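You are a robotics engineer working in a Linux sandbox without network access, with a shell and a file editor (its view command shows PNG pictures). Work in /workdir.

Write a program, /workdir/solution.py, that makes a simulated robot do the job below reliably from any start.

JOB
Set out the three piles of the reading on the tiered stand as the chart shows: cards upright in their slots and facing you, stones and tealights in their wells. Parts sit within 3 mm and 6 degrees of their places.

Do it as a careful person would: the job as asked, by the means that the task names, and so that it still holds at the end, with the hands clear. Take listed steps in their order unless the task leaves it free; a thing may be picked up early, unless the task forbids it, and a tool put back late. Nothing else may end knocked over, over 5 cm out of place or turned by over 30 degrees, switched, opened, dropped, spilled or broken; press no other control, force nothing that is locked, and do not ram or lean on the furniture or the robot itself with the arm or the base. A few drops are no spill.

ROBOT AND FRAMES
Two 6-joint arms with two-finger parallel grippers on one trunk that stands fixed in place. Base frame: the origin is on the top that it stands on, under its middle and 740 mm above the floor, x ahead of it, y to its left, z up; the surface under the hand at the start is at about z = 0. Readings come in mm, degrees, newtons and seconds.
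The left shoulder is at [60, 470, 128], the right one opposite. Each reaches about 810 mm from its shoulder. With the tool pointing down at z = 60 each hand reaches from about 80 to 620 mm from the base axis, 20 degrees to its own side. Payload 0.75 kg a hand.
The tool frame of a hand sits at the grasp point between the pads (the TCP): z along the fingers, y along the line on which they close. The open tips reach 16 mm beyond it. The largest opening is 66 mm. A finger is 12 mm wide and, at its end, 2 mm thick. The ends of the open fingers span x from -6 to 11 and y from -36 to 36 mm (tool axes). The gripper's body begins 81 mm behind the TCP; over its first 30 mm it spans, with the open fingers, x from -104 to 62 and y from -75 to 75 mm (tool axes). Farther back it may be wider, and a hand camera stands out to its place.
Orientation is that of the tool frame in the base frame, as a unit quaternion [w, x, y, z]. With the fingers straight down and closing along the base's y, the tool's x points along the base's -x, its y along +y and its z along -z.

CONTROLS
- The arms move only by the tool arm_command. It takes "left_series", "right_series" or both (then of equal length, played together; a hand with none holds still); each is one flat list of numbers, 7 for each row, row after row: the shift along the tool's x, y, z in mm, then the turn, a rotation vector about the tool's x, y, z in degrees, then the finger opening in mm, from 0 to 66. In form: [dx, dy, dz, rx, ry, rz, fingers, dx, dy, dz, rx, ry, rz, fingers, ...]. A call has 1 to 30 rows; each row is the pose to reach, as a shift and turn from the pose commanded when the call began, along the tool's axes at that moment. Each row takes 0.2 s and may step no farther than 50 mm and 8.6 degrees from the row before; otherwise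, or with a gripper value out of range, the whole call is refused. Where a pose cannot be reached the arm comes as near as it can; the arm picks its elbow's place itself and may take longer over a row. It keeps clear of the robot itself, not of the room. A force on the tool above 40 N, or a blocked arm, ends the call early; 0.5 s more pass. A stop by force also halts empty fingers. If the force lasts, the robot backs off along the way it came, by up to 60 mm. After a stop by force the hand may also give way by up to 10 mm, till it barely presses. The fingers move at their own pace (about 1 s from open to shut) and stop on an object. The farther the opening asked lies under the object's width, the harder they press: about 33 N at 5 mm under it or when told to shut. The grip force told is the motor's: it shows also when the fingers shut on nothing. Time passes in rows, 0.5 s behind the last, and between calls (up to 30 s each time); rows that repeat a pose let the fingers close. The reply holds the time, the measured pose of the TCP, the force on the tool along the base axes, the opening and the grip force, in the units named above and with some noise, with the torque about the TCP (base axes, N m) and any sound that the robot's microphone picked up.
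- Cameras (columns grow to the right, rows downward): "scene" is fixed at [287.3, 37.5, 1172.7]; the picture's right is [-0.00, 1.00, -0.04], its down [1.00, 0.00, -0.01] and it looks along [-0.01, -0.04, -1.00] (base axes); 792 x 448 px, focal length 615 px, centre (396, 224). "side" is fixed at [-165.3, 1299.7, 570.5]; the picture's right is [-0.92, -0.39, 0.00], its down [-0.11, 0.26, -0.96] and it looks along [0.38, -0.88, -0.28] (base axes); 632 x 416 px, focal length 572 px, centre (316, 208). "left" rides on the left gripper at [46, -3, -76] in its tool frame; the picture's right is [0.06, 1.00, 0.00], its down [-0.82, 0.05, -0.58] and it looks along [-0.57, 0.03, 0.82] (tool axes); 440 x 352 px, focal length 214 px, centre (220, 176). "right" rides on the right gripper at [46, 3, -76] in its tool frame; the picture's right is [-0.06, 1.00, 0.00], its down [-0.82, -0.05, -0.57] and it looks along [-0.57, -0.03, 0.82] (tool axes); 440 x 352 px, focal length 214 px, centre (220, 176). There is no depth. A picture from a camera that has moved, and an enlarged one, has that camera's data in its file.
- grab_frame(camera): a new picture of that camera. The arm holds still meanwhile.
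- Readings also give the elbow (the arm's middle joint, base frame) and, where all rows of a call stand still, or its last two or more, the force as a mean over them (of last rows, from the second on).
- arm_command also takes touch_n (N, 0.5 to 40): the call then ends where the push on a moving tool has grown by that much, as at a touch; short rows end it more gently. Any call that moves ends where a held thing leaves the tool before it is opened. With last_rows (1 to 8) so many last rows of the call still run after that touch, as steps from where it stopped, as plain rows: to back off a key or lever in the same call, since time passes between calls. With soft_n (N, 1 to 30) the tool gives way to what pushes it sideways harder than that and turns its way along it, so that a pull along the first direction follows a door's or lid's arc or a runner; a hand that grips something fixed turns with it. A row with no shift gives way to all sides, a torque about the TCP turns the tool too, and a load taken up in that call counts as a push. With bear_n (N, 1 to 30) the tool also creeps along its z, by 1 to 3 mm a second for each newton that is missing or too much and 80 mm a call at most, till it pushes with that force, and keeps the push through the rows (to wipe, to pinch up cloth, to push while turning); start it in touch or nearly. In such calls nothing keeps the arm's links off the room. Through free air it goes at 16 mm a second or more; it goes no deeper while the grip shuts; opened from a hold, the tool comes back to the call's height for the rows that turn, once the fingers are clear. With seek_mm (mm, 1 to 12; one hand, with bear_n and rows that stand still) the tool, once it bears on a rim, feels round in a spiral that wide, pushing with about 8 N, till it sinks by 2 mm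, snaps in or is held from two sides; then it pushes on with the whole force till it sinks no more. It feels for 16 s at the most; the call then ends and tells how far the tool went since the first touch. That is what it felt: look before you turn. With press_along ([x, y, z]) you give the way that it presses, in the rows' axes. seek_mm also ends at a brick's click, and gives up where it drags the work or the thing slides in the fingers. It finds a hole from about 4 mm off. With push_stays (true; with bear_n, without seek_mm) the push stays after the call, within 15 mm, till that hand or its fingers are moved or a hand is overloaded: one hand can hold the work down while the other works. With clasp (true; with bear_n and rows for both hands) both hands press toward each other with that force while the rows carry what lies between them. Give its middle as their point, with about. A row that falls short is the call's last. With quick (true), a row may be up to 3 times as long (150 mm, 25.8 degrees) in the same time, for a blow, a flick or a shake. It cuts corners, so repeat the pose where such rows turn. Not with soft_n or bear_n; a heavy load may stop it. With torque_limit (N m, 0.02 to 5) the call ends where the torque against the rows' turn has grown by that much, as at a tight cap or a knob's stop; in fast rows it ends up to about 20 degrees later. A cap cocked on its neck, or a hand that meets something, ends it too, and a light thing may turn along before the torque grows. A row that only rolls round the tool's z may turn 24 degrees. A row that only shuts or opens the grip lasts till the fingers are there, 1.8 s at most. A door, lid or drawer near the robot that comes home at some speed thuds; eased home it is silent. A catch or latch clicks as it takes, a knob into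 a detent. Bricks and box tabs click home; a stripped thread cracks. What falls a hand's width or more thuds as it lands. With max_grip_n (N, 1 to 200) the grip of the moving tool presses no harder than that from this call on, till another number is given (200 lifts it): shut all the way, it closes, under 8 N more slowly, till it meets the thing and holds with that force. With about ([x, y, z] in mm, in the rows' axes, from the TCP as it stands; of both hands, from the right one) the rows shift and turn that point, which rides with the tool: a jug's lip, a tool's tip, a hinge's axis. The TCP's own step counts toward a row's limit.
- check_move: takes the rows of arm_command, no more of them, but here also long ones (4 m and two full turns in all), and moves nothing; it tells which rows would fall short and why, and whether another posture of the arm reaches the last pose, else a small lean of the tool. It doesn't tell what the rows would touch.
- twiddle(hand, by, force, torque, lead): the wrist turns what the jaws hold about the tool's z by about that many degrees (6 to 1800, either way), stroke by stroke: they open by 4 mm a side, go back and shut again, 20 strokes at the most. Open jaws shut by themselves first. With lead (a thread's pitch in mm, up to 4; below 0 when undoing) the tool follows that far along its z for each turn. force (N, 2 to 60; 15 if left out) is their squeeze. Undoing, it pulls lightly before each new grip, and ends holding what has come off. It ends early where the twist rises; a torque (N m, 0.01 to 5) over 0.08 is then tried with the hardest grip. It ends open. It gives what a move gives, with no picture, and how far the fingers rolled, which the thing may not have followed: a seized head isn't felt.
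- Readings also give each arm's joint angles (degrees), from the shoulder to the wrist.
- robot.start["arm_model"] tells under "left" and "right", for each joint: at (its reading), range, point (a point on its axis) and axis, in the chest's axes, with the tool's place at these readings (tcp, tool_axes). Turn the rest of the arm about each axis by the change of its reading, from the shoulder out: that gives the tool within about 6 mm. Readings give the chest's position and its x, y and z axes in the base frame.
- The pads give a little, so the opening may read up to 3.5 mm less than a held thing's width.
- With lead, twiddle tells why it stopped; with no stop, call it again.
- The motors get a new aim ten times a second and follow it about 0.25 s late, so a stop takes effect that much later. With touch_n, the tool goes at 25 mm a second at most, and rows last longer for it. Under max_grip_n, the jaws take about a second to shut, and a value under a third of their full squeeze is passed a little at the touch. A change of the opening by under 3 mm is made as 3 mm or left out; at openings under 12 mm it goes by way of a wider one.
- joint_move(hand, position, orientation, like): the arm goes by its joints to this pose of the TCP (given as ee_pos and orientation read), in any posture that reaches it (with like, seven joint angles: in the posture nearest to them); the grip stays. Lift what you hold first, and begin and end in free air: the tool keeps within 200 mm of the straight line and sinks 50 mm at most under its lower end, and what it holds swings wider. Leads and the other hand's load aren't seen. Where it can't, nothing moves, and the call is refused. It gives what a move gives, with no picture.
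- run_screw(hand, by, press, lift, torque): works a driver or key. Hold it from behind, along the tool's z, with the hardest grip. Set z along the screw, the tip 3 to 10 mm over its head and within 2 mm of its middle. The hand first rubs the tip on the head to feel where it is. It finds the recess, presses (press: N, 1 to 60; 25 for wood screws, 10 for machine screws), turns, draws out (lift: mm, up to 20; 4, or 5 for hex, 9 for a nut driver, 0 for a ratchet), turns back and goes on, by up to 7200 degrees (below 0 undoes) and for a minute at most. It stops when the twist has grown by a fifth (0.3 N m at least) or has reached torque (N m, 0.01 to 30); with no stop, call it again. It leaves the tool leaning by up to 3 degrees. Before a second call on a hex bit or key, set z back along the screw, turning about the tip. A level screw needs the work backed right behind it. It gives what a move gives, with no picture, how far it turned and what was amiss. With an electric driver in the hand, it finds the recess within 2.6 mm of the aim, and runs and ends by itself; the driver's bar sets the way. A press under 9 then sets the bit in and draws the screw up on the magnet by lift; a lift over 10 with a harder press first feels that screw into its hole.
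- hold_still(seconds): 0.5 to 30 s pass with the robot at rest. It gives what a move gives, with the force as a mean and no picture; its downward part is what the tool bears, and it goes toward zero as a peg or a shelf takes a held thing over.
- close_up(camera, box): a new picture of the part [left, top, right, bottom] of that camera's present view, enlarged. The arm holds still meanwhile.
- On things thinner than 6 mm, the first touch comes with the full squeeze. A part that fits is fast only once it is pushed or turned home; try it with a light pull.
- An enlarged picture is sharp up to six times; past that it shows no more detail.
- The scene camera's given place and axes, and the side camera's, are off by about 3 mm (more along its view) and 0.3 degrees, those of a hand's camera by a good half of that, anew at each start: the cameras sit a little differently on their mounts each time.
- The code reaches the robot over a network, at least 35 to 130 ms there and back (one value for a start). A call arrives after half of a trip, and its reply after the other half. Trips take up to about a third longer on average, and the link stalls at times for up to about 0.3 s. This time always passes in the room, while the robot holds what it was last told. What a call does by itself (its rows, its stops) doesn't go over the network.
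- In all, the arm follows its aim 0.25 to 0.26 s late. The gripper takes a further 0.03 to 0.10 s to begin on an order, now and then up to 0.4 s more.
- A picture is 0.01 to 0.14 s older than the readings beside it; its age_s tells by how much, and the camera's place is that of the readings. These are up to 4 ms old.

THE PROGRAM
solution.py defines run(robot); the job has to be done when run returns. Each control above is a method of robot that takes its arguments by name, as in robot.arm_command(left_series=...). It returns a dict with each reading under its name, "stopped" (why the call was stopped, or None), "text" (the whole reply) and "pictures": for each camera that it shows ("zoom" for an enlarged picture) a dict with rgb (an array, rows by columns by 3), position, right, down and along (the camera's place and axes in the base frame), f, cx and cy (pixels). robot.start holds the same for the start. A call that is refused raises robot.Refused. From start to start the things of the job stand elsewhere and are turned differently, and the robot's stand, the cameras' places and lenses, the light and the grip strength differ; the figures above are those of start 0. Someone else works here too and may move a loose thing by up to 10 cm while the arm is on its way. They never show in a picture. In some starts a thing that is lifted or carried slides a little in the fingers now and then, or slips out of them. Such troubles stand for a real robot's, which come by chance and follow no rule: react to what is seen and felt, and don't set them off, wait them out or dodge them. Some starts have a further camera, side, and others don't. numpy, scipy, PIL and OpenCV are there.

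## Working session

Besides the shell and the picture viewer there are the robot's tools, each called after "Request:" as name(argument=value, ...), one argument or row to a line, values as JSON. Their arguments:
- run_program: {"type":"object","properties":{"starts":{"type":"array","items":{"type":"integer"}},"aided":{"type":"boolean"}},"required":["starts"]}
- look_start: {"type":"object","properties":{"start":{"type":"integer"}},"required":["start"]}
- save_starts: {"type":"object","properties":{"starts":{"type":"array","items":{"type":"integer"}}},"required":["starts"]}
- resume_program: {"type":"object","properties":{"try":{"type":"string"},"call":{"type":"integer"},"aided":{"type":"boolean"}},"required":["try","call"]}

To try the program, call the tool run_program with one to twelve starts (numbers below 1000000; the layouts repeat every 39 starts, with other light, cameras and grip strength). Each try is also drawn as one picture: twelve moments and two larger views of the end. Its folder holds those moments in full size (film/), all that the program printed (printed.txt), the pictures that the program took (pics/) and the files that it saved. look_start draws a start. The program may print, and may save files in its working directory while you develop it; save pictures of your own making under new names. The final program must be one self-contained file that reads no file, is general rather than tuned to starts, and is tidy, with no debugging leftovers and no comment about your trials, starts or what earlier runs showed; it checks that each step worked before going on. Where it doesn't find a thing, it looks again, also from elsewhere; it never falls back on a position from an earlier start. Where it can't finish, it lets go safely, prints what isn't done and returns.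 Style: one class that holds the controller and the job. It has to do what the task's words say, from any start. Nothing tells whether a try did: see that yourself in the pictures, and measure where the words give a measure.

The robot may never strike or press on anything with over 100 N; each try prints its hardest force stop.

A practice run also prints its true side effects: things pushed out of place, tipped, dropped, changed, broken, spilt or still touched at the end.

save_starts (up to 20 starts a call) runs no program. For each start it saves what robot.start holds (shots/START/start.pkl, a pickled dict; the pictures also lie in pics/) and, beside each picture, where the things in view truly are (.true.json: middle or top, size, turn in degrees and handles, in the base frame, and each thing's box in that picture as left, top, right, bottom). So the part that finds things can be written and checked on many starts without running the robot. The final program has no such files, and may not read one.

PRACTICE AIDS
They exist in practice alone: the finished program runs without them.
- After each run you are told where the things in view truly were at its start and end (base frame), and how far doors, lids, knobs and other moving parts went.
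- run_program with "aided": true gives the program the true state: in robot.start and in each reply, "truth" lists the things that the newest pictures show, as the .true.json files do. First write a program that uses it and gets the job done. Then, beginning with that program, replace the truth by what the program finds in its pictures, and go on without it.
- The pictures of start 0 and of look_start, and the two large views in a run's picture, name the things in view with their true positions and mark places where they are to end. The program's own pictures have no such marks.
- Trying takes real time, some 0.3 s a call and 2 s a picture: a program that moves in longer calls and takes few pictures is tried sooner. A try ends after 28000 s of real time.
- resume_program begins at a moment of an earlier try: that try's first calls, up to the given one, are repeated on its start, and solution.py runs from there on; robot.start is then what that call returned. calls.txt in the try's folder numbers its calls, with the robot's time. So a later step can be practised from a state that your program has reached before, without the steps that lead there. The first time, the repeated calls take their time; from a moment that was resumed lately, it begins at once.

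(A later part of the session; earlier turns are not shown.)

View /workdir/view/a.png

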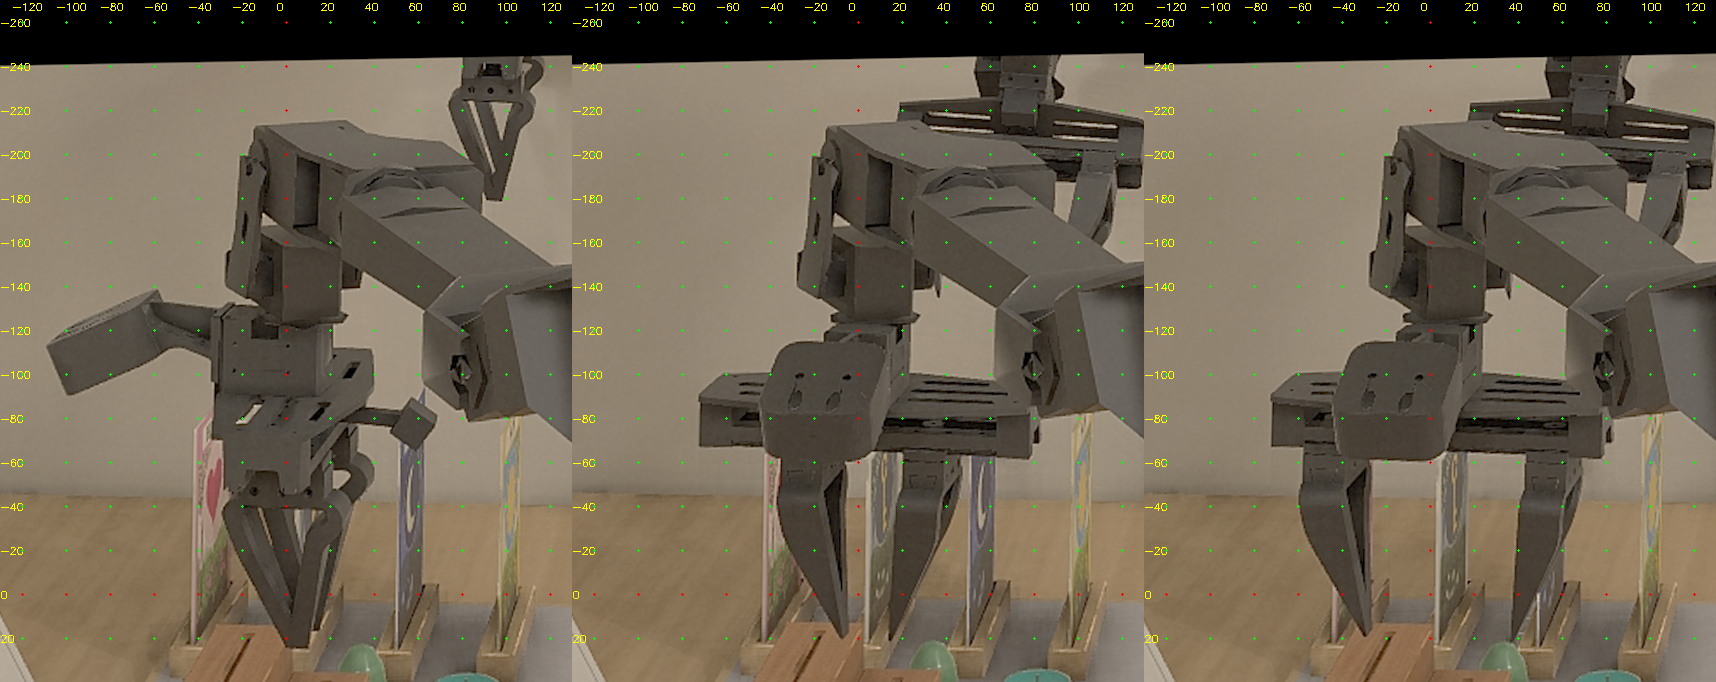

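```bash
cd /workdir; ls; ls dev runs; cat dev/base.py dev/kin.py dev/fit.py
```

```text
dev
pics
runs
shots
solution.py
start0
view
dev:
an.py
an2.py
arm.py
ba.py
ba0.py
ba2.py
base.py
exp1.py
exp2.py
exp3.py
fit.py
grip.py
kin.py
mont.py
mount.py
rect.py
servo.py
survey.py

runs:
002_start1
004_start3
005_start3
005_start4
006_start4
007_start4
import numpy as np, pickle, time, cv2
from scipy.spatial.transform import Rotation as Rot
def q2R(q): return Rot.from_quat([q[1],q[2],q[3],q[0]]).as_matrix()
def R2q(R):
    q=Rot.from_matrix(R).as_quat(); return [float(q[3]),float(q[0]),float(q[1]),float(q[2])]
def rv(v): return Rot.from_rotvec(np.radians(v)).as_matrix()
DOWN=np.diag([-1.,1,-1])
def ori(yaw=0,tilt=0,roll=0):
    return rv([0,0,yaw])@DOWN@rv([0,tilt,0])@rv([roll,0,0])
def proj(p,P):
    d=np.array(P,float)-p['position']
    z=d@p['along']
    return np.stack([p['cx']+p['f']*(d@p['right'])/z, p['cy']+p['f']*(d@p['down'])/z],-1)
class B:
    def __init__(s,robot):
        s.r=robot; s.last=robot.start; s.log=[]
        s.cmd={h:(np.array(s.last[h+'_ee_pos']),q2R(s.last[h+'_orientation'])) for h in('left','right')}
        s.g={'left':66,'right':66}
    def read(s,h): return np.array(s.last[h+'_ee_pos']),q2R(s.last[h+'_orientation'])
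    def jm(s,h,p,R,like=None):
        kw={} if like is None else {'like':like}
        s.last=s.r.joint_move(hand=h,position=[float(x) for x in p],orientation=R2q(R),**kw); s.cmd[h]=(np.array(p,float),R)
        return s.last
    def move(s,h,p,R=None,g=None,step=35,astep=7,hold=1,**kw):
        p0,R0=s.cmd[h]; p=np.array(p,float)
        if R is None: R=R0
        if g is not None: s.g[h]=g
        d=R0.T@(p-p0); w=np.degrees(Rot.from_matrix(R0.T@R).as_rotvec())
        n=max(1,int(np.ceil(max(np.linalg.norm(d)/step,np.linalg.norm(w)/astep))))
        if n+hold>30:
            s.move(h,(p0+p)/2,R0@rv(w/2),g,step,astep,0); return s.move(h,p,R,g,step,astep,hold,**kw)
        rows=[]
        for i in list(range(1,n+1))+[n]*hold: rows+=[*map(float,d*i/n),*map(float,w*i/n),float(s.g[h])]
        s.last=s.r.arm_command(**{h+'_series':rows},**kw); s.cmd[h]=(p,R)
        if s.last['stopped']: print('STOP',s.last['stopped'])
        return s.last
    def err(s,h):
        p,R=s.read(h); p0,R0=s.cmd[h]
        return np.round(p-p0,1),np.round(np.degrees(Rot.from_matrix(R@R0.T).as_rotvec()),2)
    def grab(s,cam,tag=None):
        r=s.r.grab_frame(camera=cam); p=r['pictures'][cam]
        s.log.append(dict(cam=cam,tag=tag,pic=p,read={k:v for k,v in s.last.items() if k not in('pictures','text')},cmd=dict(s.cmd),truth=r.get('truth'))); return p
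    def zoom(s,cam,box,tag=None):
        r=s.r.close_up(camera=cam,box=[int(b) for b in box]); p=r['pictures']['zoom']
        s.log.append(dict(cam=cam,zoom=box,tag=tag,pic=p,read={k:v for k,v in s.last.items() if k not in('pictures','text')},cmd=dict(s.cmd),truth=r.get('truth'))); return p
    def save(s): pickle.dump(dict(start=s.r.start,log=s.log),open('log.pkl','wb'))
import sys; sys.path.insert(0,'/workdir/dev')
from base import *
J=[0,1,3,4,5,6]
class Kin:
    def __init__(s,m,chest=(0,0,128)):
        s.at=np.array(m['at'])[J];s.pt=np.array(m['point'])[J]+chest;s.ax=np.array(m['axis'])[J];s.ax/=np.linalg.norm(s.ax,axis=1,keepdims=True)
        s.tcp=np.array(m['tcp'])+chest;u,_,v=np.linalg.svd(np.array(m['tool_axes']).T);s.R=u@v
    def fk(s,q):
        R=np.eye(3);t=np.zeros(3);pts=[];axs=[]
        for i in range(6):
            pts.append(R@s.pt[i]+t);axs.append(R@s.ax[i]);Ri=rv(s.ax[i]*(q[i]-s.at[i]));t=t+R@(s.pt[i]-Ri@s.pt[i]);R=R@Ri
        return R@s.tcp+t,R@s.R,np.array(pts),np.array(axs)
def ik(k,p,R,q,n=20):
    q=np.array(q,float)
    for _ in range(n):
        tp,tR,pts,axs=k.fk(q);e=np.r_[p-tp,3*np.degrees(Rot.from_matrix(R@tR.T).as_rotvec())]
        if np.abs(e).max()<1e-3:break
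        Jm=np.r_[np.radians(np.cross(axs,tp-pts)).T,3*axs.T];d=np.linalg.solve(Jm.T@Jm+1e-3*np.eye(6),Jm.T@e);q+=d*min(1,20/np.abs(d).max())
    return q
import cv2,numpy as np,pickle,sys
sys.path.insert(0,'/workdir/dev')
from base import *
G=dict(x0=-102.3,xl=-23.5,dx=42.,zt=27.,z0=33.,z1=58.,z2=83.,hw=182.,pitch=118.,sx=-2.5,sdx=42.,sl=50.,sw=1.2,ch=2.,wx=-64.5,wy0=31,wy1=-27,r0=15.2,r1=20.2,wz=0.7,sn=3.0,cn=0.,ce=2.)
def seg(a,b,dark,ch,step=4,trim=1.5,tag=0):
    a,b=np.array(a,float),np.array(b,float);L=np.linalg.norm(b-a);t=(b-a)/L
    n=max(1,int(round(seg.L.setdefault(len(seg.out),L)/step)))
    s=np.linspace(trim,L-trim,n) if n>1 else np.array([L/2])
    seg.out.append(np.c_[a+s[:,None]*t,np.tile(t,(n,1)),np.tile(dark,(n,1)),np.full(n,ch),np.full(n,tag)])
seg.L={}
def model(g):
    seg.out=[]
    zs=[g['z0'],g['z1'],g['z2']];hw=g['hw']
    for i,z in enumerate(zs):
        x=g['sx']+g['sdx']*i
        for k in(-1,0,1):
            y=k*g['pitch'];zz=z-g['ch']
            for s in(-1,1):
                xx,zz=(x+g['sw'],z-g['ch']) if s>0 else (x-g['sn'],z-g['cn'])
                seg([xx,y-g['sl'],zz],[xx,y+g['sl'],zz],[-s,0,0],0,step=8,trim=4,tag=1);zz=z-g['ce']
                for _ in range(3): seg([x-1,y+s*g['sl'],zz],[x+1,y+s*g['sl'],zz],[0,-s,0],0,tag=2)
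        xa=g['xl']+g['dx']*i
        for s in(-1,1): seg([xa,s*hw,z],[xa+g['dx'],s*hw,z],[0,s,0],1,trim=4,tag=3)
    for s in(-1,1): seg([g['x0'],s*hw,g['zt']],[g['xl'],s*hw,g['zt']],[0,s,0],1,trim=4,tag=3)
    xb=g['xl']+3*g['dx']
    seg([xb,-hw,zs[2]],[xb,hw,zs[2]],[1,0,0],1,step=8,trim=4,tag=4)
    seg([g['x0'],-hw,g['zt']],[g['x0'],hw,g['zt']],[-1,0,0],1,step=8,trim=4,tag=5)
    for k in(-1,0,1):
        for wy,r in((g['wy0'],g['r0']),(g['wy1'],g['r1'])):
            a=np.arange(24)*2*np.pi/24;u=np.c_[np.cos(a),np.sin(a),0*a]
            seg.out.append(np.c_[np.array([g['wx'],k*g['pitch']+wy,g['zt']-g['wz']])+r*u,np.c_[-u[:,1],u[:,0],0*a],-u,0*a,0*a+6])
    M=np.vstack(seg.out); M[:,0]+=291
    return M
def boxes(g):
    zs=[g['z0'],g['z1'],g['z2']]
    return [([291+g['xl']+g['dx']*i,-g['hw'],9],[291+g['xl']+g['dx']*(i+1),g['hw'],z]) for i,z in enumerate(zs)]+[([291+g['x0'],-g['hw'],9],[291+g['xl'],g['hw'],g['zt']])]
def hidden(P,c,bx,eps=2.0):
    d=c-P;d[np.abs(d)<1e-9]=1e-9;h=np.zeros(len(P),bool)
    for lo,hi in bx:
        t0=(np.array(lo)+eps-P)/d;t1=(np.array(hi)-eps-P)/d
        a=np.minimum(t0,t1).max(1);b=np.maximum(t0,t1).min(1)
        h|=(a<b)&(b>0)&(a<1)
    return h
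class Cam:
    def __init__(s,p):
        s.p=np.array(p['position'],float);R=np.array([p['right'],p['down'],p['along']],float).T
        u,_,v=np.linalg.svd(R);s.R=u@v;s.f=p['f'];s.c=np.array([p['cx'],p['cy']])-0.5
        im=p['rgb'].astype('f4');s.rgb=p['rgb']
        b=cv2.GaussianBlur(im,(0,0),0.7)
        lum=b.sum(2)/3
        s.ch=np.dstack([np.log(lum+8),2*(np.log(b[...,0]+8)-np.log(b[...,2]+8))*0.6])
        s.h,s.w=lum.shape
    def proj(s,P,R=None,p=None):
        R=s.R if R is None else R;p=s.p if p is None else p
        d=(P-p)@R;return s.c+s.f*d[...,:2]/np.maximum(d[...,2:],1e-3)
def fingers(cam):
    r=cam.rgb.astype('f4');b=cv2.blur(r,(3,3))
    m=((b.max(2)<0.45*np.median(b.max(2)))&(b[...,0]<1.6*b[...,2]+4)).astype('u1')
    m=cv2.morphologyEx(m,cv2.MORPH_OPEN,np.ones((5,5),'u1'));return cv2.dilate(m,np.ones((9,9),'u1'))>0
def frame(cam,M,bx,mask):
    P=M[:,:3];uv=cam.proj(P);t=cam.proj(P+M[:,3:6]*0.5)-uv;t/=np.linalg.norm(t,axis=1,keepdims=True)+1e-9
    n=np.c_[-t[:,1],t[:,0]];n*=np.sign(((cam.proj(P+M[:,6:9]*0.5)-uv)*n).sum(1))[:,None]
    ok=(uv>3).all(1)&(uv[:,0]<cam.w-4)&(uv[:,1]<cam.h-4)&(((P-cam.p)@cam.R[:,2])>20)&~hidden(P,cam.p,bx)
    sil=M[:,9]==1
    ok&=~(sil&(((cam.p-P)*M[:,6:9]).sum(1)>-2))
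    if mask is not None:
        i=np.clip(uv.round().astype(int),0,[cam.w-1,cam.h-1]);ok&=~mask[i[:,1],i[:,0]]
    return uv,n,ok
def match(cam,M,bx,mask,rad):
    uv,n,ok=frame(cam,M,bx,mask);idx=np.where(ok)[0];uv=uv[idx];n=n[idx]
    s=np.arange(-rad-1,rad+1.01,0.5);q=(uv[:,None]+s[None,:,None]*n[:,None]).astype('f4')
    pr=cv2.remap(cam.ch,q[...,0],q[...,1],cv2.INTER_CUBIC,borderMode=cv2.BORDER_REPLICATE)
    pr=np.where(M[idx,9][:,None]==0,pr[...,0],pr[...,1])
    g=pr[:,:-2]-pr[:,2:];s=s[1:-1]
    j=(g*np.exp(-0.5*(s/rad)**2))[:,1:-1].argmax(1)+1;r=np.arange(len(j))
    a,b,c=g[r,j-1],g[r,j],g[r,j+1];d=s[j]+0.25*np.clip((a-c)/np.minimum(a-2*b+c,-1e-6),-2,2)
    w=np.clip((b-0.025)/0.06,0,1)*(b>=a-0.003)*(b>=c-0.003)
    return idx,uv+d[:,None]*n,n,w
def coarse(cam,M,bx,mask,rad=30,rolls=range(-6,7,1)):
    ch=cv2.GaussianBlur(cam.ch,(0,0),0.8);gx=cv2.Sobel(ch,-1,1,0)/8;gy=cv2.Sobel(ch,-1,0,1)/8
    m=np.sqrt(gx**2+gy**2);k=1/(m+0.04)
    if mask is not None:k[mask]=0
    gx=np.pad(gx*k,((rad,rad),(rad,rad),(0,0)));gy=np.pad(gy*k,((rad,rad),(rad,rad),(0,0)))
    R0=cam.R.copy();best=(-1,None)
    step=np.degrees(1.5/cam.f)
    A=np.arange(-rad,rad+1)
    for roll in rolls:
      for ax in(-3,0,3):
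       for ay in(-3,0,3):
        if len(rolls)==1 and (ax or ay): continue
        cam.R=R0@rv([ax,ay,roll]);uv,n,ok=frame(cam,M,bx,None)
        i=uv[ok].round().astype(int)+rad;c=M[ok,9].astype(int);n=n[ok];r=rad if len(rolls)==1 else 9
        S=np.zeros((2*r+1,2*r+1),'f4')
        for (u,v),cc,(nx,ny) in zip(i,c,n): S-=nx*gx[v-r:v+r+1,u-r:u+r+1,cc]+ny*gy[v-r:v+r+1,u-r:u+r+1,cc]
        v,u=np.unravel_index(S.argmax(),S.shape)
        if S.max()>best[0]:best=(S.max(),cam.R@rv(np.degrees([(v-r)/cam.f,-(u-r)/cam.f,0])),S.max()/len(i))
    cam.R=best[1];return best[2]
def refine(cam,M,bx,mask,rads=(6,4,3,2,2),prior=(30,8)):
    p0,R0=cam.p.copy(),cam.R.copy()
    for rad in rads:
        idx,q,n,w=match(cam,M,bx,mask,rad);P=M[idx,:3]
        for it in range(4):
            d=(P-cam.p)@cam.R;r=((cam.proj(P)-q)*n).sum(1)
            gd=cam.f*np.c_[n/d[:,2:],-(n*d[:,:2]).sum(1)/d[:,2]**2]
            J=np.c_[-gd@cam.R.T,np.radians(np.cross(gd,d))]
            sc=max(0.4,rad/4);W=w/(1+(r/sc)**2)**2/0.5**2
            L=np.diag([1/prior[0]**2]*3+[1/prior[1]**2]*3)
            e=np.r_[cam.p-p0,np.degrees(Rot.from_matrix(R0.T@cam.R).as_rotvec())]
            H=J.T@(J*W[:,None])+L;x=-np.linalg.solve(H,J.T@(W*r)+L@e)
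            cam.p=cam.p+x[:3];cam.R=cam.R@rv(x[3:])
    good=(w>0.3)&(np.abs(r)<0.7)
    return dict(idx=idx,q=q,n=n,w=w,r=r,frac=good.mean(),N=good.sum(),sd=np.sqrt(np.diag(np.linalg.inv(H))),rms=np.sqrt((r[good]**2).mean()))
def draw(cam,M,res,s=2):
    im=cv2.resize(cam.rgb[:,:,::-1],None,fx=s,fy=s,interpolation=cv2.INTER_CUBIC);im=np.clip(im*1.4,0,255).astype('u1')
    for uv,r,w in zip(cam.proj(M[res['idx'],:3]),res['r'],res['w']):
        cv2.circle(im,tuple(((uv+0.5)*s*16-8).astype(int)),12,(0,255,0) if abs(r)<0.7 and w>0.3 else (0,0,255),-1,16,4)
    return im
if __name__=='__main__':
    M=model(G);bx=boxes(G);out=[]
    for run in('005_start3','005_start4'):
        L=pickle.load(open(f'runs/{run}/log.pkl','rb'))['log']
        for i,l in enumerate(L[1:]):
            cam=Cam(l['pic']);p0,R0=cam.p.copy(),cam.R.copy();hand=l['cam']!='scene';mask=fingers(cam) if hand else None
            sc=coarse(cam,M,bx,mask,rolls=range(-6,7,2) if hand else [0]);res=refine(cam,M,bx,mask,prior=(30,8) if hand else (5,0.5))
            out.append((run,i,l,cam,mask,res))
            if run.endswith('3'): print(i,l['cam'],round(sc,2),round(res['frac'],2),res['N'],round(res['rms'],2),(cam.p-p0).round(1),np.degrees(Rot.from_matrix(cam.R@R0.T).as_rotvec()).round(2),res['sd'].round(2)[[0,3]])
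    pickle.dump([(a,b,c,d.p,d.R) for a,b,c,d,e,f in out],open('view/fits.pkl','wb'))
    cv2.imwrite('view/a.png',np.vstack([np.hstack([draw(out[i][3],M,out[i][5]) for i in r]) for r in((2,7),(13,18))]))
```

```bash
cd /workdir; cat dev/arm.py dev/ba2.py dev/mount.py; cat dev/exp1.py
```

```text
import sys; sys.path.insert(0,'/workdir/dev')
from fit import *
from kin import *
np.set_printoptions(suppress=True,linewidth=200,precision=2)
F=pickle.load(open('view/fits.pkl','rb'));M=model(G);bx=boxes(G)
def grav(k,q):
    tp,tR,pts,axs=k.fk(q)
    ms=[(0.8,(pts[1]+pts[2])/2,1),(0.7,(pts[2]+pts[4])/2,2),(0.25,(pts[4]+pts[5])/2,4),(0.6,tp-tR@[15,0,100],5)]
    return np.array([sum(axs[i]@np.cross(c-pts[i],[0,0,-m*9.81e-3]) for m,c,j in ms if j>=i) for i in range(6)])
for run in('005_start3','005_start4'):
  st=pickle.load(open(f'runs/{run}/log.pkl','rb'))['start']
  for h in('left','right'):
    k=Kin(st['arm_model'][h]);D=[];qprev=None
    for r,i,l,p,R in F:
        if r!=run or l['cam']!=h:continue
        c=Cam(l['pic']);p0,R0=c.p.copy(),c.R.copy();c.p,c.R=p,R;m=fingers(c);res=refine(c,M,bx,m,rads=(2,2),prior=(30,8))
        q=np.array(l['read'][h+'_joint angles'])[J];tp,tR,pts,axs=k.fk(q);qc=ik(k,*l['cmd'][h],q)
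        P=M[res['idx'],:3];d=(P-c.p)@c.R;n=res['n'];gd=c.f*np.c_[n/d[:,2:],-(n*d[:,:2]).sum(1)/d[:,2]**2]
        Jp=np.c_[-gd@c.R.T,np.radians(np.cross(gd,d))@c.R.T];W=res['w']/(1+(res['r']/.5)**2)**2
        H=Jp.T@(Jp*W[:,None])/W.sum()
        e=np.r_[c.p-p0,np.degrees(Rot.from_matrix(c.R@R0.T).as_rotvec())]
        Jq=np.r_[np.radians(np.cross(axs,(p0+c.p)/2-pts)).T,axs.T];Jm=np.zeros((6,6));Jm[:3,:3]=tR;Jm[3:,3:]=tR
        dirn=np.zeros(6) if qprev is None else np.clip((q-qprev)/1.,-1,1);qprev=q
        D.append(dict(i=i,H=H,e=e,Jq=Jq,Jm=Jm,g=grav(k,q),dirn=dirn,q=q,N=W.sum()))
    print(run,h)
    for name,cols in(('off',lambda d:[d['Jq'],d['Jm']]),('off+base',lambda d:[d['Jq'],d['Jm'],np.eye(6)[:,:3]]),('grav',lambda d:[d['Jq'],d['Jm'],(d['Jq']*d['g'])[:,1:5]]),('dir',lambda d:[d['Jq'],d['Jm'],d['Jq']*d['dirn']]),('grav+dir',lambda d:[d['Jq'],d['Jm'],(d['Jq']*d['g'])[:,1:5],d['Jq']*d['dirn']]),('grav+dir+sg',lambda d:[d['Jq'],d['Jm'],(d['Jq']*d['g'])[:,1:5],d['Jq']*d['dirn'],(d['Jq']*np.tanh(d['g']/0.03))[:,3:6]])):
        A=[np.hstack(cols(d)) for d in D];n=A[0].shape[1];pr=np.r_[[3]*6,[2]*3,[.2]*3,[1]*(n-12)]
        H=sum(a.T@d['H']@a for a,d in zip(A,D))/0.2**2+np.diag(1/pr**2.);x=np.linalg.solve(H,sum(a.T@d['H']@d['e'] for a,d in zip(A,D))/0.2**2)
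        rs=np.array([np.sqrt((a@x-d['e'])@d['H']@(a@x-d['e'])) for a,d in zip(A,D)])
        print('  ',name,'rms px',np.sqrt((rs**2).mean()).round(2),rs.max().round(2),x)
import sys; sys.path.insert(0,'/workdir/dev')
from fit import *
L=pickle.load(open('runs/006_start4/log.pkl','rb'))['log']
M=model(G);bx=boxes(G);groups=[]
for l in L:
    if l['tag']!='stand':continue
    c=Cam(l['pic']);hand=l['cam']!='scene';c.mask=fingers(c) if hand else None;c.hand=hand
    if 'zoom' not in l:
        coarse(c,M,bx,c.mask,rolls=range(-6,7,2));refine(c,M,bx,c.mask);groups.append([c])
    elif hand:
        c.p,c.R=groups[-1][0].p,groups[-1][0].R;groups[-1].append(c)
    elif not groups:
        coarse(c,M,bx,None,rolls=[0]);refine(c,M,bx,None,prior=(4,0.4));groups.append([c])
    else: c.p,c.R=groups[-1][0].p,groups[-1][0].R;groups[-1].append(c)
keys=['x0','xl','dx','zt','z0','z1','sn','cn','ce','sdx','sl','sw','ch','wx','wy0','wy1','r0','r1','wz','pitch']
g=dict(G)
for it in range(12):
    M=model(g);bx=boxes(g)
    dM=[(model({**g,k:g[k]+0.01})[:,:3]-M[:,:3])/0.01 for k in keys]
    n_g=len(keys);H=np.zeros((n_g,n_g));b=np.zeros(n_g);st=[];allr=[]
    for gr in groups:
        JC=[];JG=[];RR=[];WW=[]
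        for c in gr:
            if c.f<300:continue
            idx,q,n,w=match(c,M,bx,c.mask,4 if it<5 else 3);P=M[idx,:3];u=c.proj(P);r=((u-q)*n).sum(1)
            f=lambda uu:((uu-u)*n).sum(1)/0.01
            JC.append(np.array([f(c.proj(P,p=c.p+e*0.01)) for e in np.eye(3)]+[f(c.proj(P,R=c.R@rv(e*0.01))) for e in np.eye(3)]).T)
            JG.append(np.array([f(c.proj(P+0.01*d[idx])) for d in dM]).T);RR.append(r);WW.append(w/(1+(r/(1.8 if it<5 else 1.0))**2)**2)
            allr.append(np.c_[M[idx,10],r*np.linalg.norm(P-c.p,axis=1)/c.f,w])
        Jc,Jg,r,W=np.vstack(JC),np.vstack(JG),np.concatenate(RR),np.concatenate(WW)
        A=np.linalg.inv(Jc.T@(Jc*W[:,None])+1e-4*np.eye(6));Bm=Jc.T@(Jg*W[:,None]);bc=Jc.T@(W*r)
        H+=Jg.T@(Jg*W[:,None])-Bm.T@A@Bm;b+=Jg.T@(W*r)-Bm.T@A@bc;st.append((A,Bm,bc))
    x=-np.linalg.solve(H+0.5*np.eye(n_g),b)
    for j,k in enumerate(keys):g[k]+=x[j]
    for gr,(A,Bm,bc) in zip(groups,st):
        y=-A@(bc+Bm@x)
        for c in gr:c.p=c.p+y[:3];c.R=c.R@rv(y[3:])
a=np.vstack(allr)
for t in range(1,7):
    s=a[(a[:,0]==t)&(a[:,2]>.3),1];print(t,len(s),np.percentile(s,[10,25,50,75,90]).round(2))
print({k:round(float(v),2) for k,v in g.items()})
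from rect import rect
def pic(c):return dict(rgb=c.rgb,position=c.p,right=c.R[:,0],down=c.R[:,1],along=c.R[:,2],f=c.f,cx=c.c[0]+.5,cy=c.c[1]+.5)
out=[]
for gi,ci,z,x0,y0 in((1,2,83,350,-10),(1,2,57,310,-10),(5,3,57,310,0),(3,3,31,266,50)):
    out.append(rect(pic(groups[gi][ci]),z,x0,x0+45,y0,y0+190,s=8,grid=5))
cv2.imwrite('view/a.png',np.vstack(out))
import sys; sys.path.insert(0,'/workdir/dev')
from base import *
np.set_printoptions(suppress=True,linewidth=200,precision=2)
rows=[]
for h in('left','right'):
  A=[];crops=[]
  for s in range(40):
    d=pickle.load(open(f'shots/{s}/start.pkl','rb'));p=d['pictures'][h];tp=np.array(d[h+'_ee_pos']);tR=q2R(d[h+'_orientation'])
    R=np.array([p['right'],p['down'],p['along']]).T
    A.append(np.r_[tR.T@(p['position']-tp),(tR.T@R).T.ravel()*100])
    if s<6:
        c=cv2.resize(p['rgb'][110:170,120:320,::-1],None,fx=4,fy=4,interpolation=cv2.INTER_CUBIC);c=np.clip(255*(c/255.)**0.6,0,255).astype('u1')
        for y in(-33,33):
          for x in(-6,6,11):
            u=(proj(p,tp+tR@[x,y,16])-[120,110])*4;cv2.circle(c,tuple(u.astype(int)),2,(0,255,0),-1)
        crops.append(c)
  A=np.array(A);print(h,A.mean(0),A.std(0),sep='\n');rows.append(np.vstack(crops))
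cv2.imwrite('view/a.png',np.hstack(rows))
def run(robot):
    b=B(robot); rng=np.random.default_rng(1)
    for h,sg in(('left',1),('right',-1)):
        p,R=b.read(h); b.move(h,[p[0],p[1],280]); b.jm(h,[280,sg*470,280],ori()); print(h,b.err(h))
    sc=b.grab('scene'); c=proj(sc,[291,0,46]); b.zoom('scene',[c[0]-120,c[1]-68,c[0]+120,c[1]+68])
    for h,sg in(('left',1),('right',-1)):
        poses=[([200,150,250],0,0),([200,0,230],0,0),([200,50,160],0,0),([200,50,160],0,-20),([230,60,180],-30,0),([280,120,230],-60,0),([300,150,230],-90,0),([300,20,230],-90,-20),([350,250,250],-90,0),
               ([300,150,260],0,0),([300,100,260],45,0),([330,60,240],90,0),([330,0,230],90,25),([330,-60,220],90,40),([290,80,230],90,25),([370,80,230],90,25),([330,200,230],90,25),([330,300,250],90,25),([250,100,200],45,0),([200,150,250],0,0)]
        for p,yaw,t in poses:
            t0=time.time()
            r=b.move(h,[p[0],sg*p[1],p[2]],ori(sg*yaw,t)); t1=time.time()
            b.grab(h)
            print(h,p,yaw,t,*b.err(h),r[h+'_joint angles'],r[h+'_contact_force'],r['t'],round(t1-t0,1),round(time.time()-t1,1))
        b.move(h,[280,sg*470,280],ori())
    b.save()
```

View /workdir/start0/pics/000_scene.png

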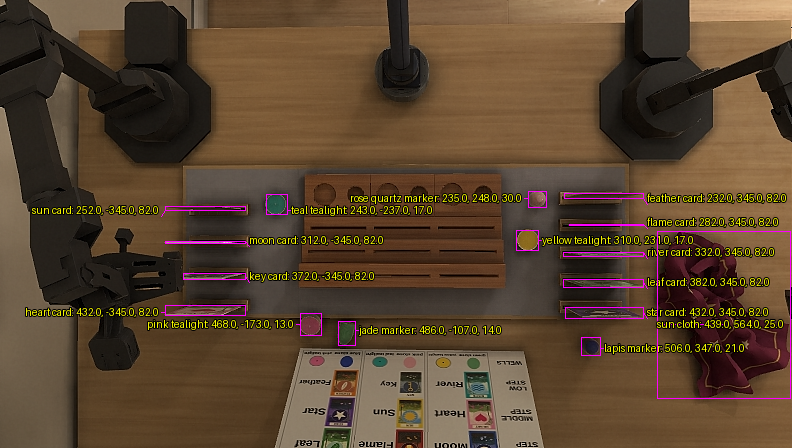

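```bash
cd /workdir; python3 - <<'E'
import json,glob,pickle,numpy as np
for s in range(39):
    T={}
    for f in glob.glob(f'shots/{s}/pics/*.true.json'):
        d=json.load(open(f))
        d=d if isinstance(d,list) else d.get('things',d)
        for t in d: T[t['name']]=t
    if s==0: print(list(T)); print(T['jade marker'])
    st=[t for n,t in T.items() if 'stand' in n][0]; y0=st['centre'][1]
    o=f'{s:2d} y0={y0:4.0f} '
    for n in('jade marker','rose quartz marker','lapis marker','yellow tealight','teal tealight','pink tealight'):
        t=T.get(n)
        o+='%-22s'%('?' if t is None else '%d,%d,%d t%d y%d'%(t['centre'][0],t['centre'][1]-y0,t['centre'][2],t.get('tilt',0),t.get('yaw',0)))
    print(o)
E
```

```text
['moon card', 'flame card', 'leaf card', 'heart card', 'sun card', 'star card', 'river card', 'key card', 'feather card', 'jade marker', 'yellow tealight', 'rose quartz marker', 'teal tealight', 'lapis marker', 'pink tealight', 'sun cloth']
{'name': 'jade marker', 'centre': [486.0, -107.0, 14.0], 'size': [29.0, 29.0, 42.0], 'yaw': 76.0, 'tilt': 89, 'foot_top_z': [-4.0, 32.0]}Traceback (most recent call last):
  File "<stdin>", line 9, in <module>
IndexError: list index out of range
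```

View /workdir/start0/pics/000_side.png

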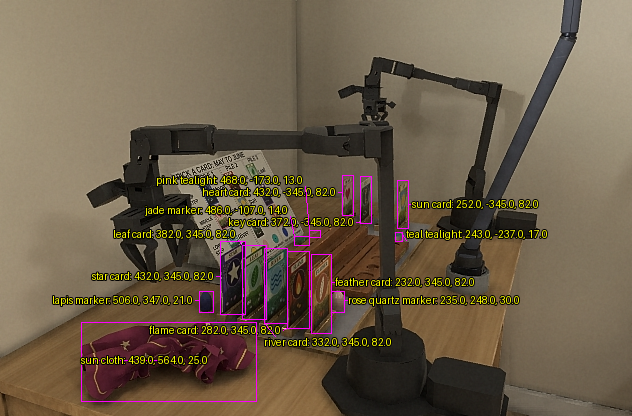

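```bash
cd /workdir; cat > dev/tru.py <<'E'
import json,glob,pickle,numpy as np
def truth(s):
    T={}
    for f in glob.glob(f'/workdir/shots/{s}/pics/*.true.json'):
        d=json.load(open(f))
        d=d if isinstance(d,list) else d.get('things',d)
        for t in d: T[t['name']]=t
    return T
NAMES=('jade marker','rose quartz marker','lapis marker','yellow tealight','teal tealight','pink tealight')
if __name__=='__main__':
  for s in range(39):
    T=truth(s);y0=T['leaf card']['centre'][1]-345
    o=f'{s:2d} y0={y0:4.0f} '
    for n in NAMES:
        t=T.get(n)
        o+='%-22s'%('?' if t is None else '%d,%d,%d t%d y%d'%(t['centre'][0],t['centre'][1]-y0,t['centre'][2],t.get('tilt',0),t.get('yaw',0)))
    print(o)
E
python3 dev/tru.py
```

```text
 0 y0=   0 486,-107,14 t89 y76   235,248,30 t0 y148    506,347,21 t0 y-114   310,231,17 t0 y137    243,-237,17 t0 y90    468,-173,13 t20 y-48  
 1 y0=   0 289,-218,30 t0 y-2    270,235,30 t0 y109    561,362,21 t0 y-179   164,244,16 t28 y156   435,-226,17 t0 y-80   437,-164,17 t0 y154   
 2 y0=   0 421,-215,30 t0 y62    375,248,30 t0 y-118   445,158,30 t0 y-10    177,236,17 t0 y-1     243,-237,17 t0 y90    441,-157,17 t0 y15    
 3 y0=   0 480,-161,15 t89 y130  115,160,15 t89 y47    473,47,21 t0 y61      358,235,17 t0 y-134   243,-237,17 t0 y90    436,-52,17 t0 y-112   
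 4 y0=   0 323,-237,30 t0 y90    174,237,30 t0 y-48    560,264,21 t0 y170    306,241,17 t0 y58     265,-249,17 t0 y164   433,-107,17 t0 y-152  
 5 y0=-100 435,-77,30 t0 y-137   294,260,30 t0 y26     582,346,21 t0 y106    157,243,13 t19 y-164  243,-237,17 t0 y90    432,-210,17 t0 y37    
 6 y0=   0 291,-253,30 t0 y6     202,247,30 t0 y-82    432,111,30 t0 y-160   323,237,17 t0 y90     243,-237,17 t0 y90    345,-249,17 t0 y162   
 7 y0=   0 427,-193,30 t0 y179   244,217,30 t0 y-27    606,241,21 t0 y-14    323,237,17 t0 y90     445,-81,17 t0 y22     246,-259,17 t0 y-90   
 8 y0=   0 309,-218,30 t0 y163   183,241,30 t0 y4      445,102,30 t0 y-102   323,237,17 t0 y90     243,-237,17 t0 y90    443,-135,17 t0 y180   
 9 y0=   0 452,-156,30 t0 y-121  284,227,30 t0 y-62    522,292,21 t0 y-85    347,246,17 t0 y-4     267,-226,17 t0 y122   441,-233,17 t0 y67    
10 y0=   0 320,-215,30 t0 y-168  171,231,30 t0 y158    431,56,30 t0 y-32     250,251,17 t0 y50     258,-262,17 t0 y-85   450,-119,17 t0 y97    
11 y0=   0 438,-79,30 t0 y-27    197,252,30 t0 y-147   408,218,30 t0 y-92    270,235,17 t0 y-35    338,-233,17 t0 y50    448,-257,17 t0 y-18   
12 y0=   0 326,-456,15 t89 y18   171,238,30 t0 y108    438,27,30 t0 y-94     323,237,17 t0 y90     303,-252,17 t0 y164   441,-75,17 t0 y-150   
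13 y0=   0 495,-170,14 t89 y84   194,225,30 t0 y19     486,149,14 t89 y-91   389,241,17 t0 y178    337,-262,17 t0 y85    454,-74,17 t0 y-16    
14 y0=   0 375,-251,30 t0 y-168  287,457,14 t89 y6     442,38,30 t0 y-140    356,263,17 t0 y-6     230,-233,17 t0 y36    431,-39,17 t0 y-7     
15 y0=   0 493,-74,14 t89 y85    215,243,30 t0 y-163   427,75,30 t0 y87      305,227,17 t0 y-139   243,-237,17 t0 y90    427,-240,17 t0 y90    
16 y0=   0 243,-222,30 t0 y20    202,244,30 t0 y-115   496,143,21 t66 y117   309,223,17 t0 y71     439,-141,17 t0 y-56   457,-236,17 t0 y-80   
17 y0=   0 229,-228,30 t0 y-161  266,248,30 t0 y61     438,-11,30 t0 y-110   359,241,17 t0 y150    430,-174,17 t0 y-102  462,-253,15 t27 y68   
18 y0=   0 432,-188,30 t0 y-75   191,251,30 t0 y86     453,162,30 t0 y-120   375,256,17 t0 y-177   374,-229,17 t0 y-94   444,-111,17 t0 y-45   
19 y0=   0 484,-170,14 t89 y-86  125,170,15 t89 y-106  481,242,21 t0 y6      323,237,17 t0 y90     453,-250,17 t0 y-20   467,-96,14 t20 y176   
20 y0=   0 398,-443,14 t90 y13   385,244,30 t0 y105    473,138,21 t0 y-145   312,224,17 t0 y-30    243,-237,17 t0 y90    353,-249,17 t0 y-93   
21 y0=   0 442,-98,30 t0 y107    243,223,30 t0 y81     446,-18,30 t0 y-122   296,242,17 t0 y0      300,-255,17 t0 y122   432,-185,17 t0 y-144  
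22 y0=-100 335,-266,30 t0 y-105  385,233,30 t0 y124    494,291,21 t0 y60     277,242,17 t0 y-123   446,-120,17 t0 y124   462,-217,16 t28 y-147 
23 y0=   0 391,-220,30 t0 y-61   175,229,30 t0 y40     493,214,14 t89 y-89   330,257,17 t0 y-162   432,-153,17 t0 y-75   466,-38,14 t22 y-10   
24 y0=   0 346,-216,30 t0 y107   380,463,14 t89 y165   486,138,14 t89 y86    204,226,17 t0 y-2     243,-237,17 t0 y90    455,-41,17 t0 y-4     
25 y0= -50 347,-218,30 t0 y-55   199,242,30 t0 y49     526,337,21 t0 y-58    376,236,17 t0 y54     444,-161,17 t0 y-64   467,-237,14 t21 y134  
26 y0=-100 304,-225,30 t0 y-78   203,225,30 t0 y-33    446,28,30 t0 y137     323,237,17 t0 y90     243,-237,17 t0 y90    465,-155,14 t23 y-75  
27 y0=   0 347,-242,30 t0 y135   381,261,30 t0 y-86    430,259,30 t0 y82     304,226,17 t0 y-54    243,-237,17 t0 y90    403,-237,17 t0 y90    
28 y0=   0 327,-225,30 t0 y-157  173,236,30 t0 y107    442,-26,30 t0 y-24    325,252,17 t0 y-97    243,-237,17 t0 y90    452,-212,17 t0 y118   
29 y0=   0 499,-234,14 t89 y73   382,451,15 t89 y-179  439,153,30 t0 y123    438,-60,17 t0 y115    437,-169,17 t0 y111   325,-226,17 t0 y-144  
30 y0= -50 419,-260,30 t0 y64    242,211,30 t0 y86     510,292,21 t0 y127    323,237,17 t0 y90     272,-247,17 t0 y-80   452,-163,17 t0 y-40   
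31 y0=   0 445,-75,30 t0 y-179   274,242,30 t0 y11     419,247,30 t0 y-95    323,237,17 t0 y90     426,-162,17 t0 y-2    333,-254,17 t0 y15    
32 y0=   0 398,-259,30 t0 y-35   270,231,30 t0 y67     436,252,30 t0 y15     160,221,14 t22 y-80   276,-246,17 t0 y142   462,-161,15 t27 y85   
33 y0=   0 324,-222,30 t0 y50    185,250,30 t0 y63     510,311,21 t0 y136    378,243,17 t0 y74     243,-237,17 t0 y90    443,-144,17 t0 y68    
34 y0=   0 492,-77,16 t82 y93    126,236,14 t89 y85    481,318,21 t0 y-8     220,226,17 t0 y6      328,-244,17 t0 y6     454,-134,17 t0 y-4    
35 y0=   0 439,-129,30 t0 y64    217,247,30 t0 y75     496,116,14 t89 y96    323,237,17 t0 y90     377,-252,17 t0 y-150  451,-192,17 t0 y-171  
36 y0= -50 440,-41,30 t0 y-96    243,237,30 t0 y130    537,277,21 t0 y13     361,231,17 t0 y144    463,-215,15 t25 y-78  320,-263,17 t0 y-83   
37 y0=   0 301,-241,30 t0 y-170  243,237,30 t0 y130    531,330,21 t0 y124    330,256,17 t0 y20     243,-237,17 t0 y90    379,-234,17 t0 y118   
38 y0=   0 450,-57,30 t0 y143    243,237,30 t0 y130    442,261,30 t0 y-122   323,237,17 t0 y90     312,-254,17 t0 y-156  378,-222,17 t0 y-79   
```

```bash
cd /workdir; python3 - <<'E'
import pickle,numpy as np,cv2
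d=pickle.load(open('shots/0/start.pkl','rb'))
for h in('left','right'):
    m=d['arm_model'][h]
    for k in m: print(h,k,m[k])
print([k for k in d])
L=pickle.load(open('runs/006_start4/log.pkl','rb'))['log']
print([(i,l['cam'],l['tag'],l.get('zoom')) for i,l in enumerate(L) if l['tag']!='stand'])
E
ls runs/004_start3/pics | head -30
```

```text
left at [-24.75, 1.76, 0.0, 88.4, -0.19, 91.44, -24.43]
left range [[-175.0, 175.0], [-104.0, 70.0], [0.0, 0.0], [2.0, 178.0], [-175.0, 175.0], [-105.0, 126.0], [-175.0, 175.0]]
left point [[60.0, 470.0, -48.0], [60.0, 470.0, 0.0], [60.0, 470.0, 0.0], [122.4, 498.8, 298.1], [304.0, 582.5, 297.5], [394.9, 624.4, 297.2], [392.0, 623.5, 192.5]]
left axis [[0.0, 0.0, -1.0], [-0.4187, 0.9081, 0.0], [0.0, 0.0, 0.0], [-0.4187, 0.9081, 0.0], [-0.9081, -0.4187, 0.0028], [-0.4187, 0.9081, 0.0033], [0.0268, 0.0087, 0.9996]]
left slides [False, False, False, False, False, False, False]
left tcp [389.6, 622.7, 97.6]
left tool_axes [[-0.9996, -0.0063, 0.0261], [-0.0065, 0.9999, -0.0085], [-0.026, -0.0087, -0.9996]]
right at [22.5, -6.19, 0.0, 83.21, -0.09, 104.09, 22.16]
right range [[-175.0, 175.0], [-104.0, 70.0], [0.0, 0.0], [2.0, 178.0], [-175.0, 175.0], [-105.0, 126.0], [-175.0, 175.0]]
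right point [[60.0, -470.0, -48.0], [60.0, -470.0, 0.0], [60.0, -470.0, 0.0], [84.8, -459.7, 304.7], [264.8, -385.2, 349.6], [354.9, -347.9, 372.1], [353.1, -348.8, 267.4]]
right axis [[0.0, 0.0, 1.0], [-0.3827, 0.9239, 0.0], [0.0, 0.0, 0.0], [-0.3827, 0.9239, 0.0], [0.9003, 0.3729, 0.2247], [-0.3823, 0.924, -0.0016], [-0.0173, -0.0088, -0.9998]]
right slides [False, False, False, False, False, False, False]
right tcp [351.5, -349.6, 172.4]
right tool_axes [[-0.9999, -0.0047, 0.0165], [-0.0048, 1.0, -0.0088], [-0.0165, -0.0088, -0.9998]]
['stopped', 'text', 't', 'left_ee_pos', 'left_orientation', 'left_contact_force', 'left_ft_torque', 'left_width', 'left_grip_force', 'left_joint angles', 'left_elbow', 'right_ee_pos', 'right_orientation', 'right_contact_force', 'right_ft_torque', 'right_width', 'right_grip_force', 'right_joint angles', 'right_elbow', 'chest position', 'chest axes', 'pictures', 'arm_model']
[(0, 'scene', None, None), (3, 'scene', 'rack', [np.float64(190.63728426809882), np.float64(241.26429597756305), np.float64(350.6372842680988), np.float64(351.26429597756305)]), (4, 'scene', 'rack', [np.float64(180.8752591674069), np.float64(191.73587019166175), np.float64(340.8752591674069), np.float64(301.7358701916618)]), (5, 'scene', 'rack', [np.float64(534.6886810636154), np.float64(153.60031562704788), np.float64(694.6886810636154), np.float64(263.60031562704785)]), (6, 'scene', 'rack', [np.float64(513.4279607053443), np.float64(100.74149612691716), np.float64(673.4279607053443), np.float64(210.74149612691716)]), (42, 'left', 'rack', None), (43, 'left', 'rack', [0, 0, 220, 176]), (44, 'left', 'rack', [220, 0, 440, 176]), (45, 'left', 'rack', [110, 0, 330, 176]), (46, 'left', 'rack', [110, 130, 330, 306]), (47, 'left', 'rack', None), (48, 'left', 'rack', [0, 0, 220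, 176]), (49, 'left', 'rack', [220, 0, 440, 176]), (50, 'left', 'rack', [110, 0, 330, 176]), (51, 'left', 'rack', [110, 130, 330, 306]), (52, 'left', 'rack', None), (53, 'left', 'rack', [0, 0, 220, 176]), (54, 'left', 'rack', [220, 0, 440, 176]), (55, 'left', 'rack', [110, 0, 330, 176]), (56, 'left', 'rack', [110, 130, 330, 306]), (57, 'left', 'f20', None), (58, 'left', 'f20', [110, 60, 330, 236]), (59, 'side', None, None), (60, 'side', 'grip', [np.float64(240.25262916290933), np.float64(104.04817466408926), np.float64(420.25262916290933), np.float64(244.04817466408926)]), (61, 'right', 'grip', None), (62, 'right', 'grip', [110, 0, 330, 176]), (63, 'right', 'grip', None), (64, 'right', 'grip', [110, 0, 330, 176]), (65, 'side', 'grip', [np.float64(240.25262916290933), np.float64(104.04817466408926), np.float64(420.25262916290933), np.float64(244.04817466408926)]), (66, 'right', 'grip', [110, 0, 330, 176]), (67, 'side', 'grip', [np.float64(240.25262916290933), np.float64(104.04817466408926), np.float64(420.25262916290933), np.float64(244.04817466408926)]), (68, 'left', 'f0', None), (69, 'left', 'f0', [110, 60, 330, 236])]
000_left.json
000_left.png
000_right.json
000_right.png
000_scene.json
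000_scene.png
000_side.json
000_side.png
001_zoom.json
001_zoom.png
002_zoom.json
002_zoom.png
003_zoom.json
003_zoom.png
004_zoom.json
004_zoom.png
005_zoom.json
005_zoom.png
006_zoom.json
006_zoom.png
007_zoom.json
007_zoom.png
```

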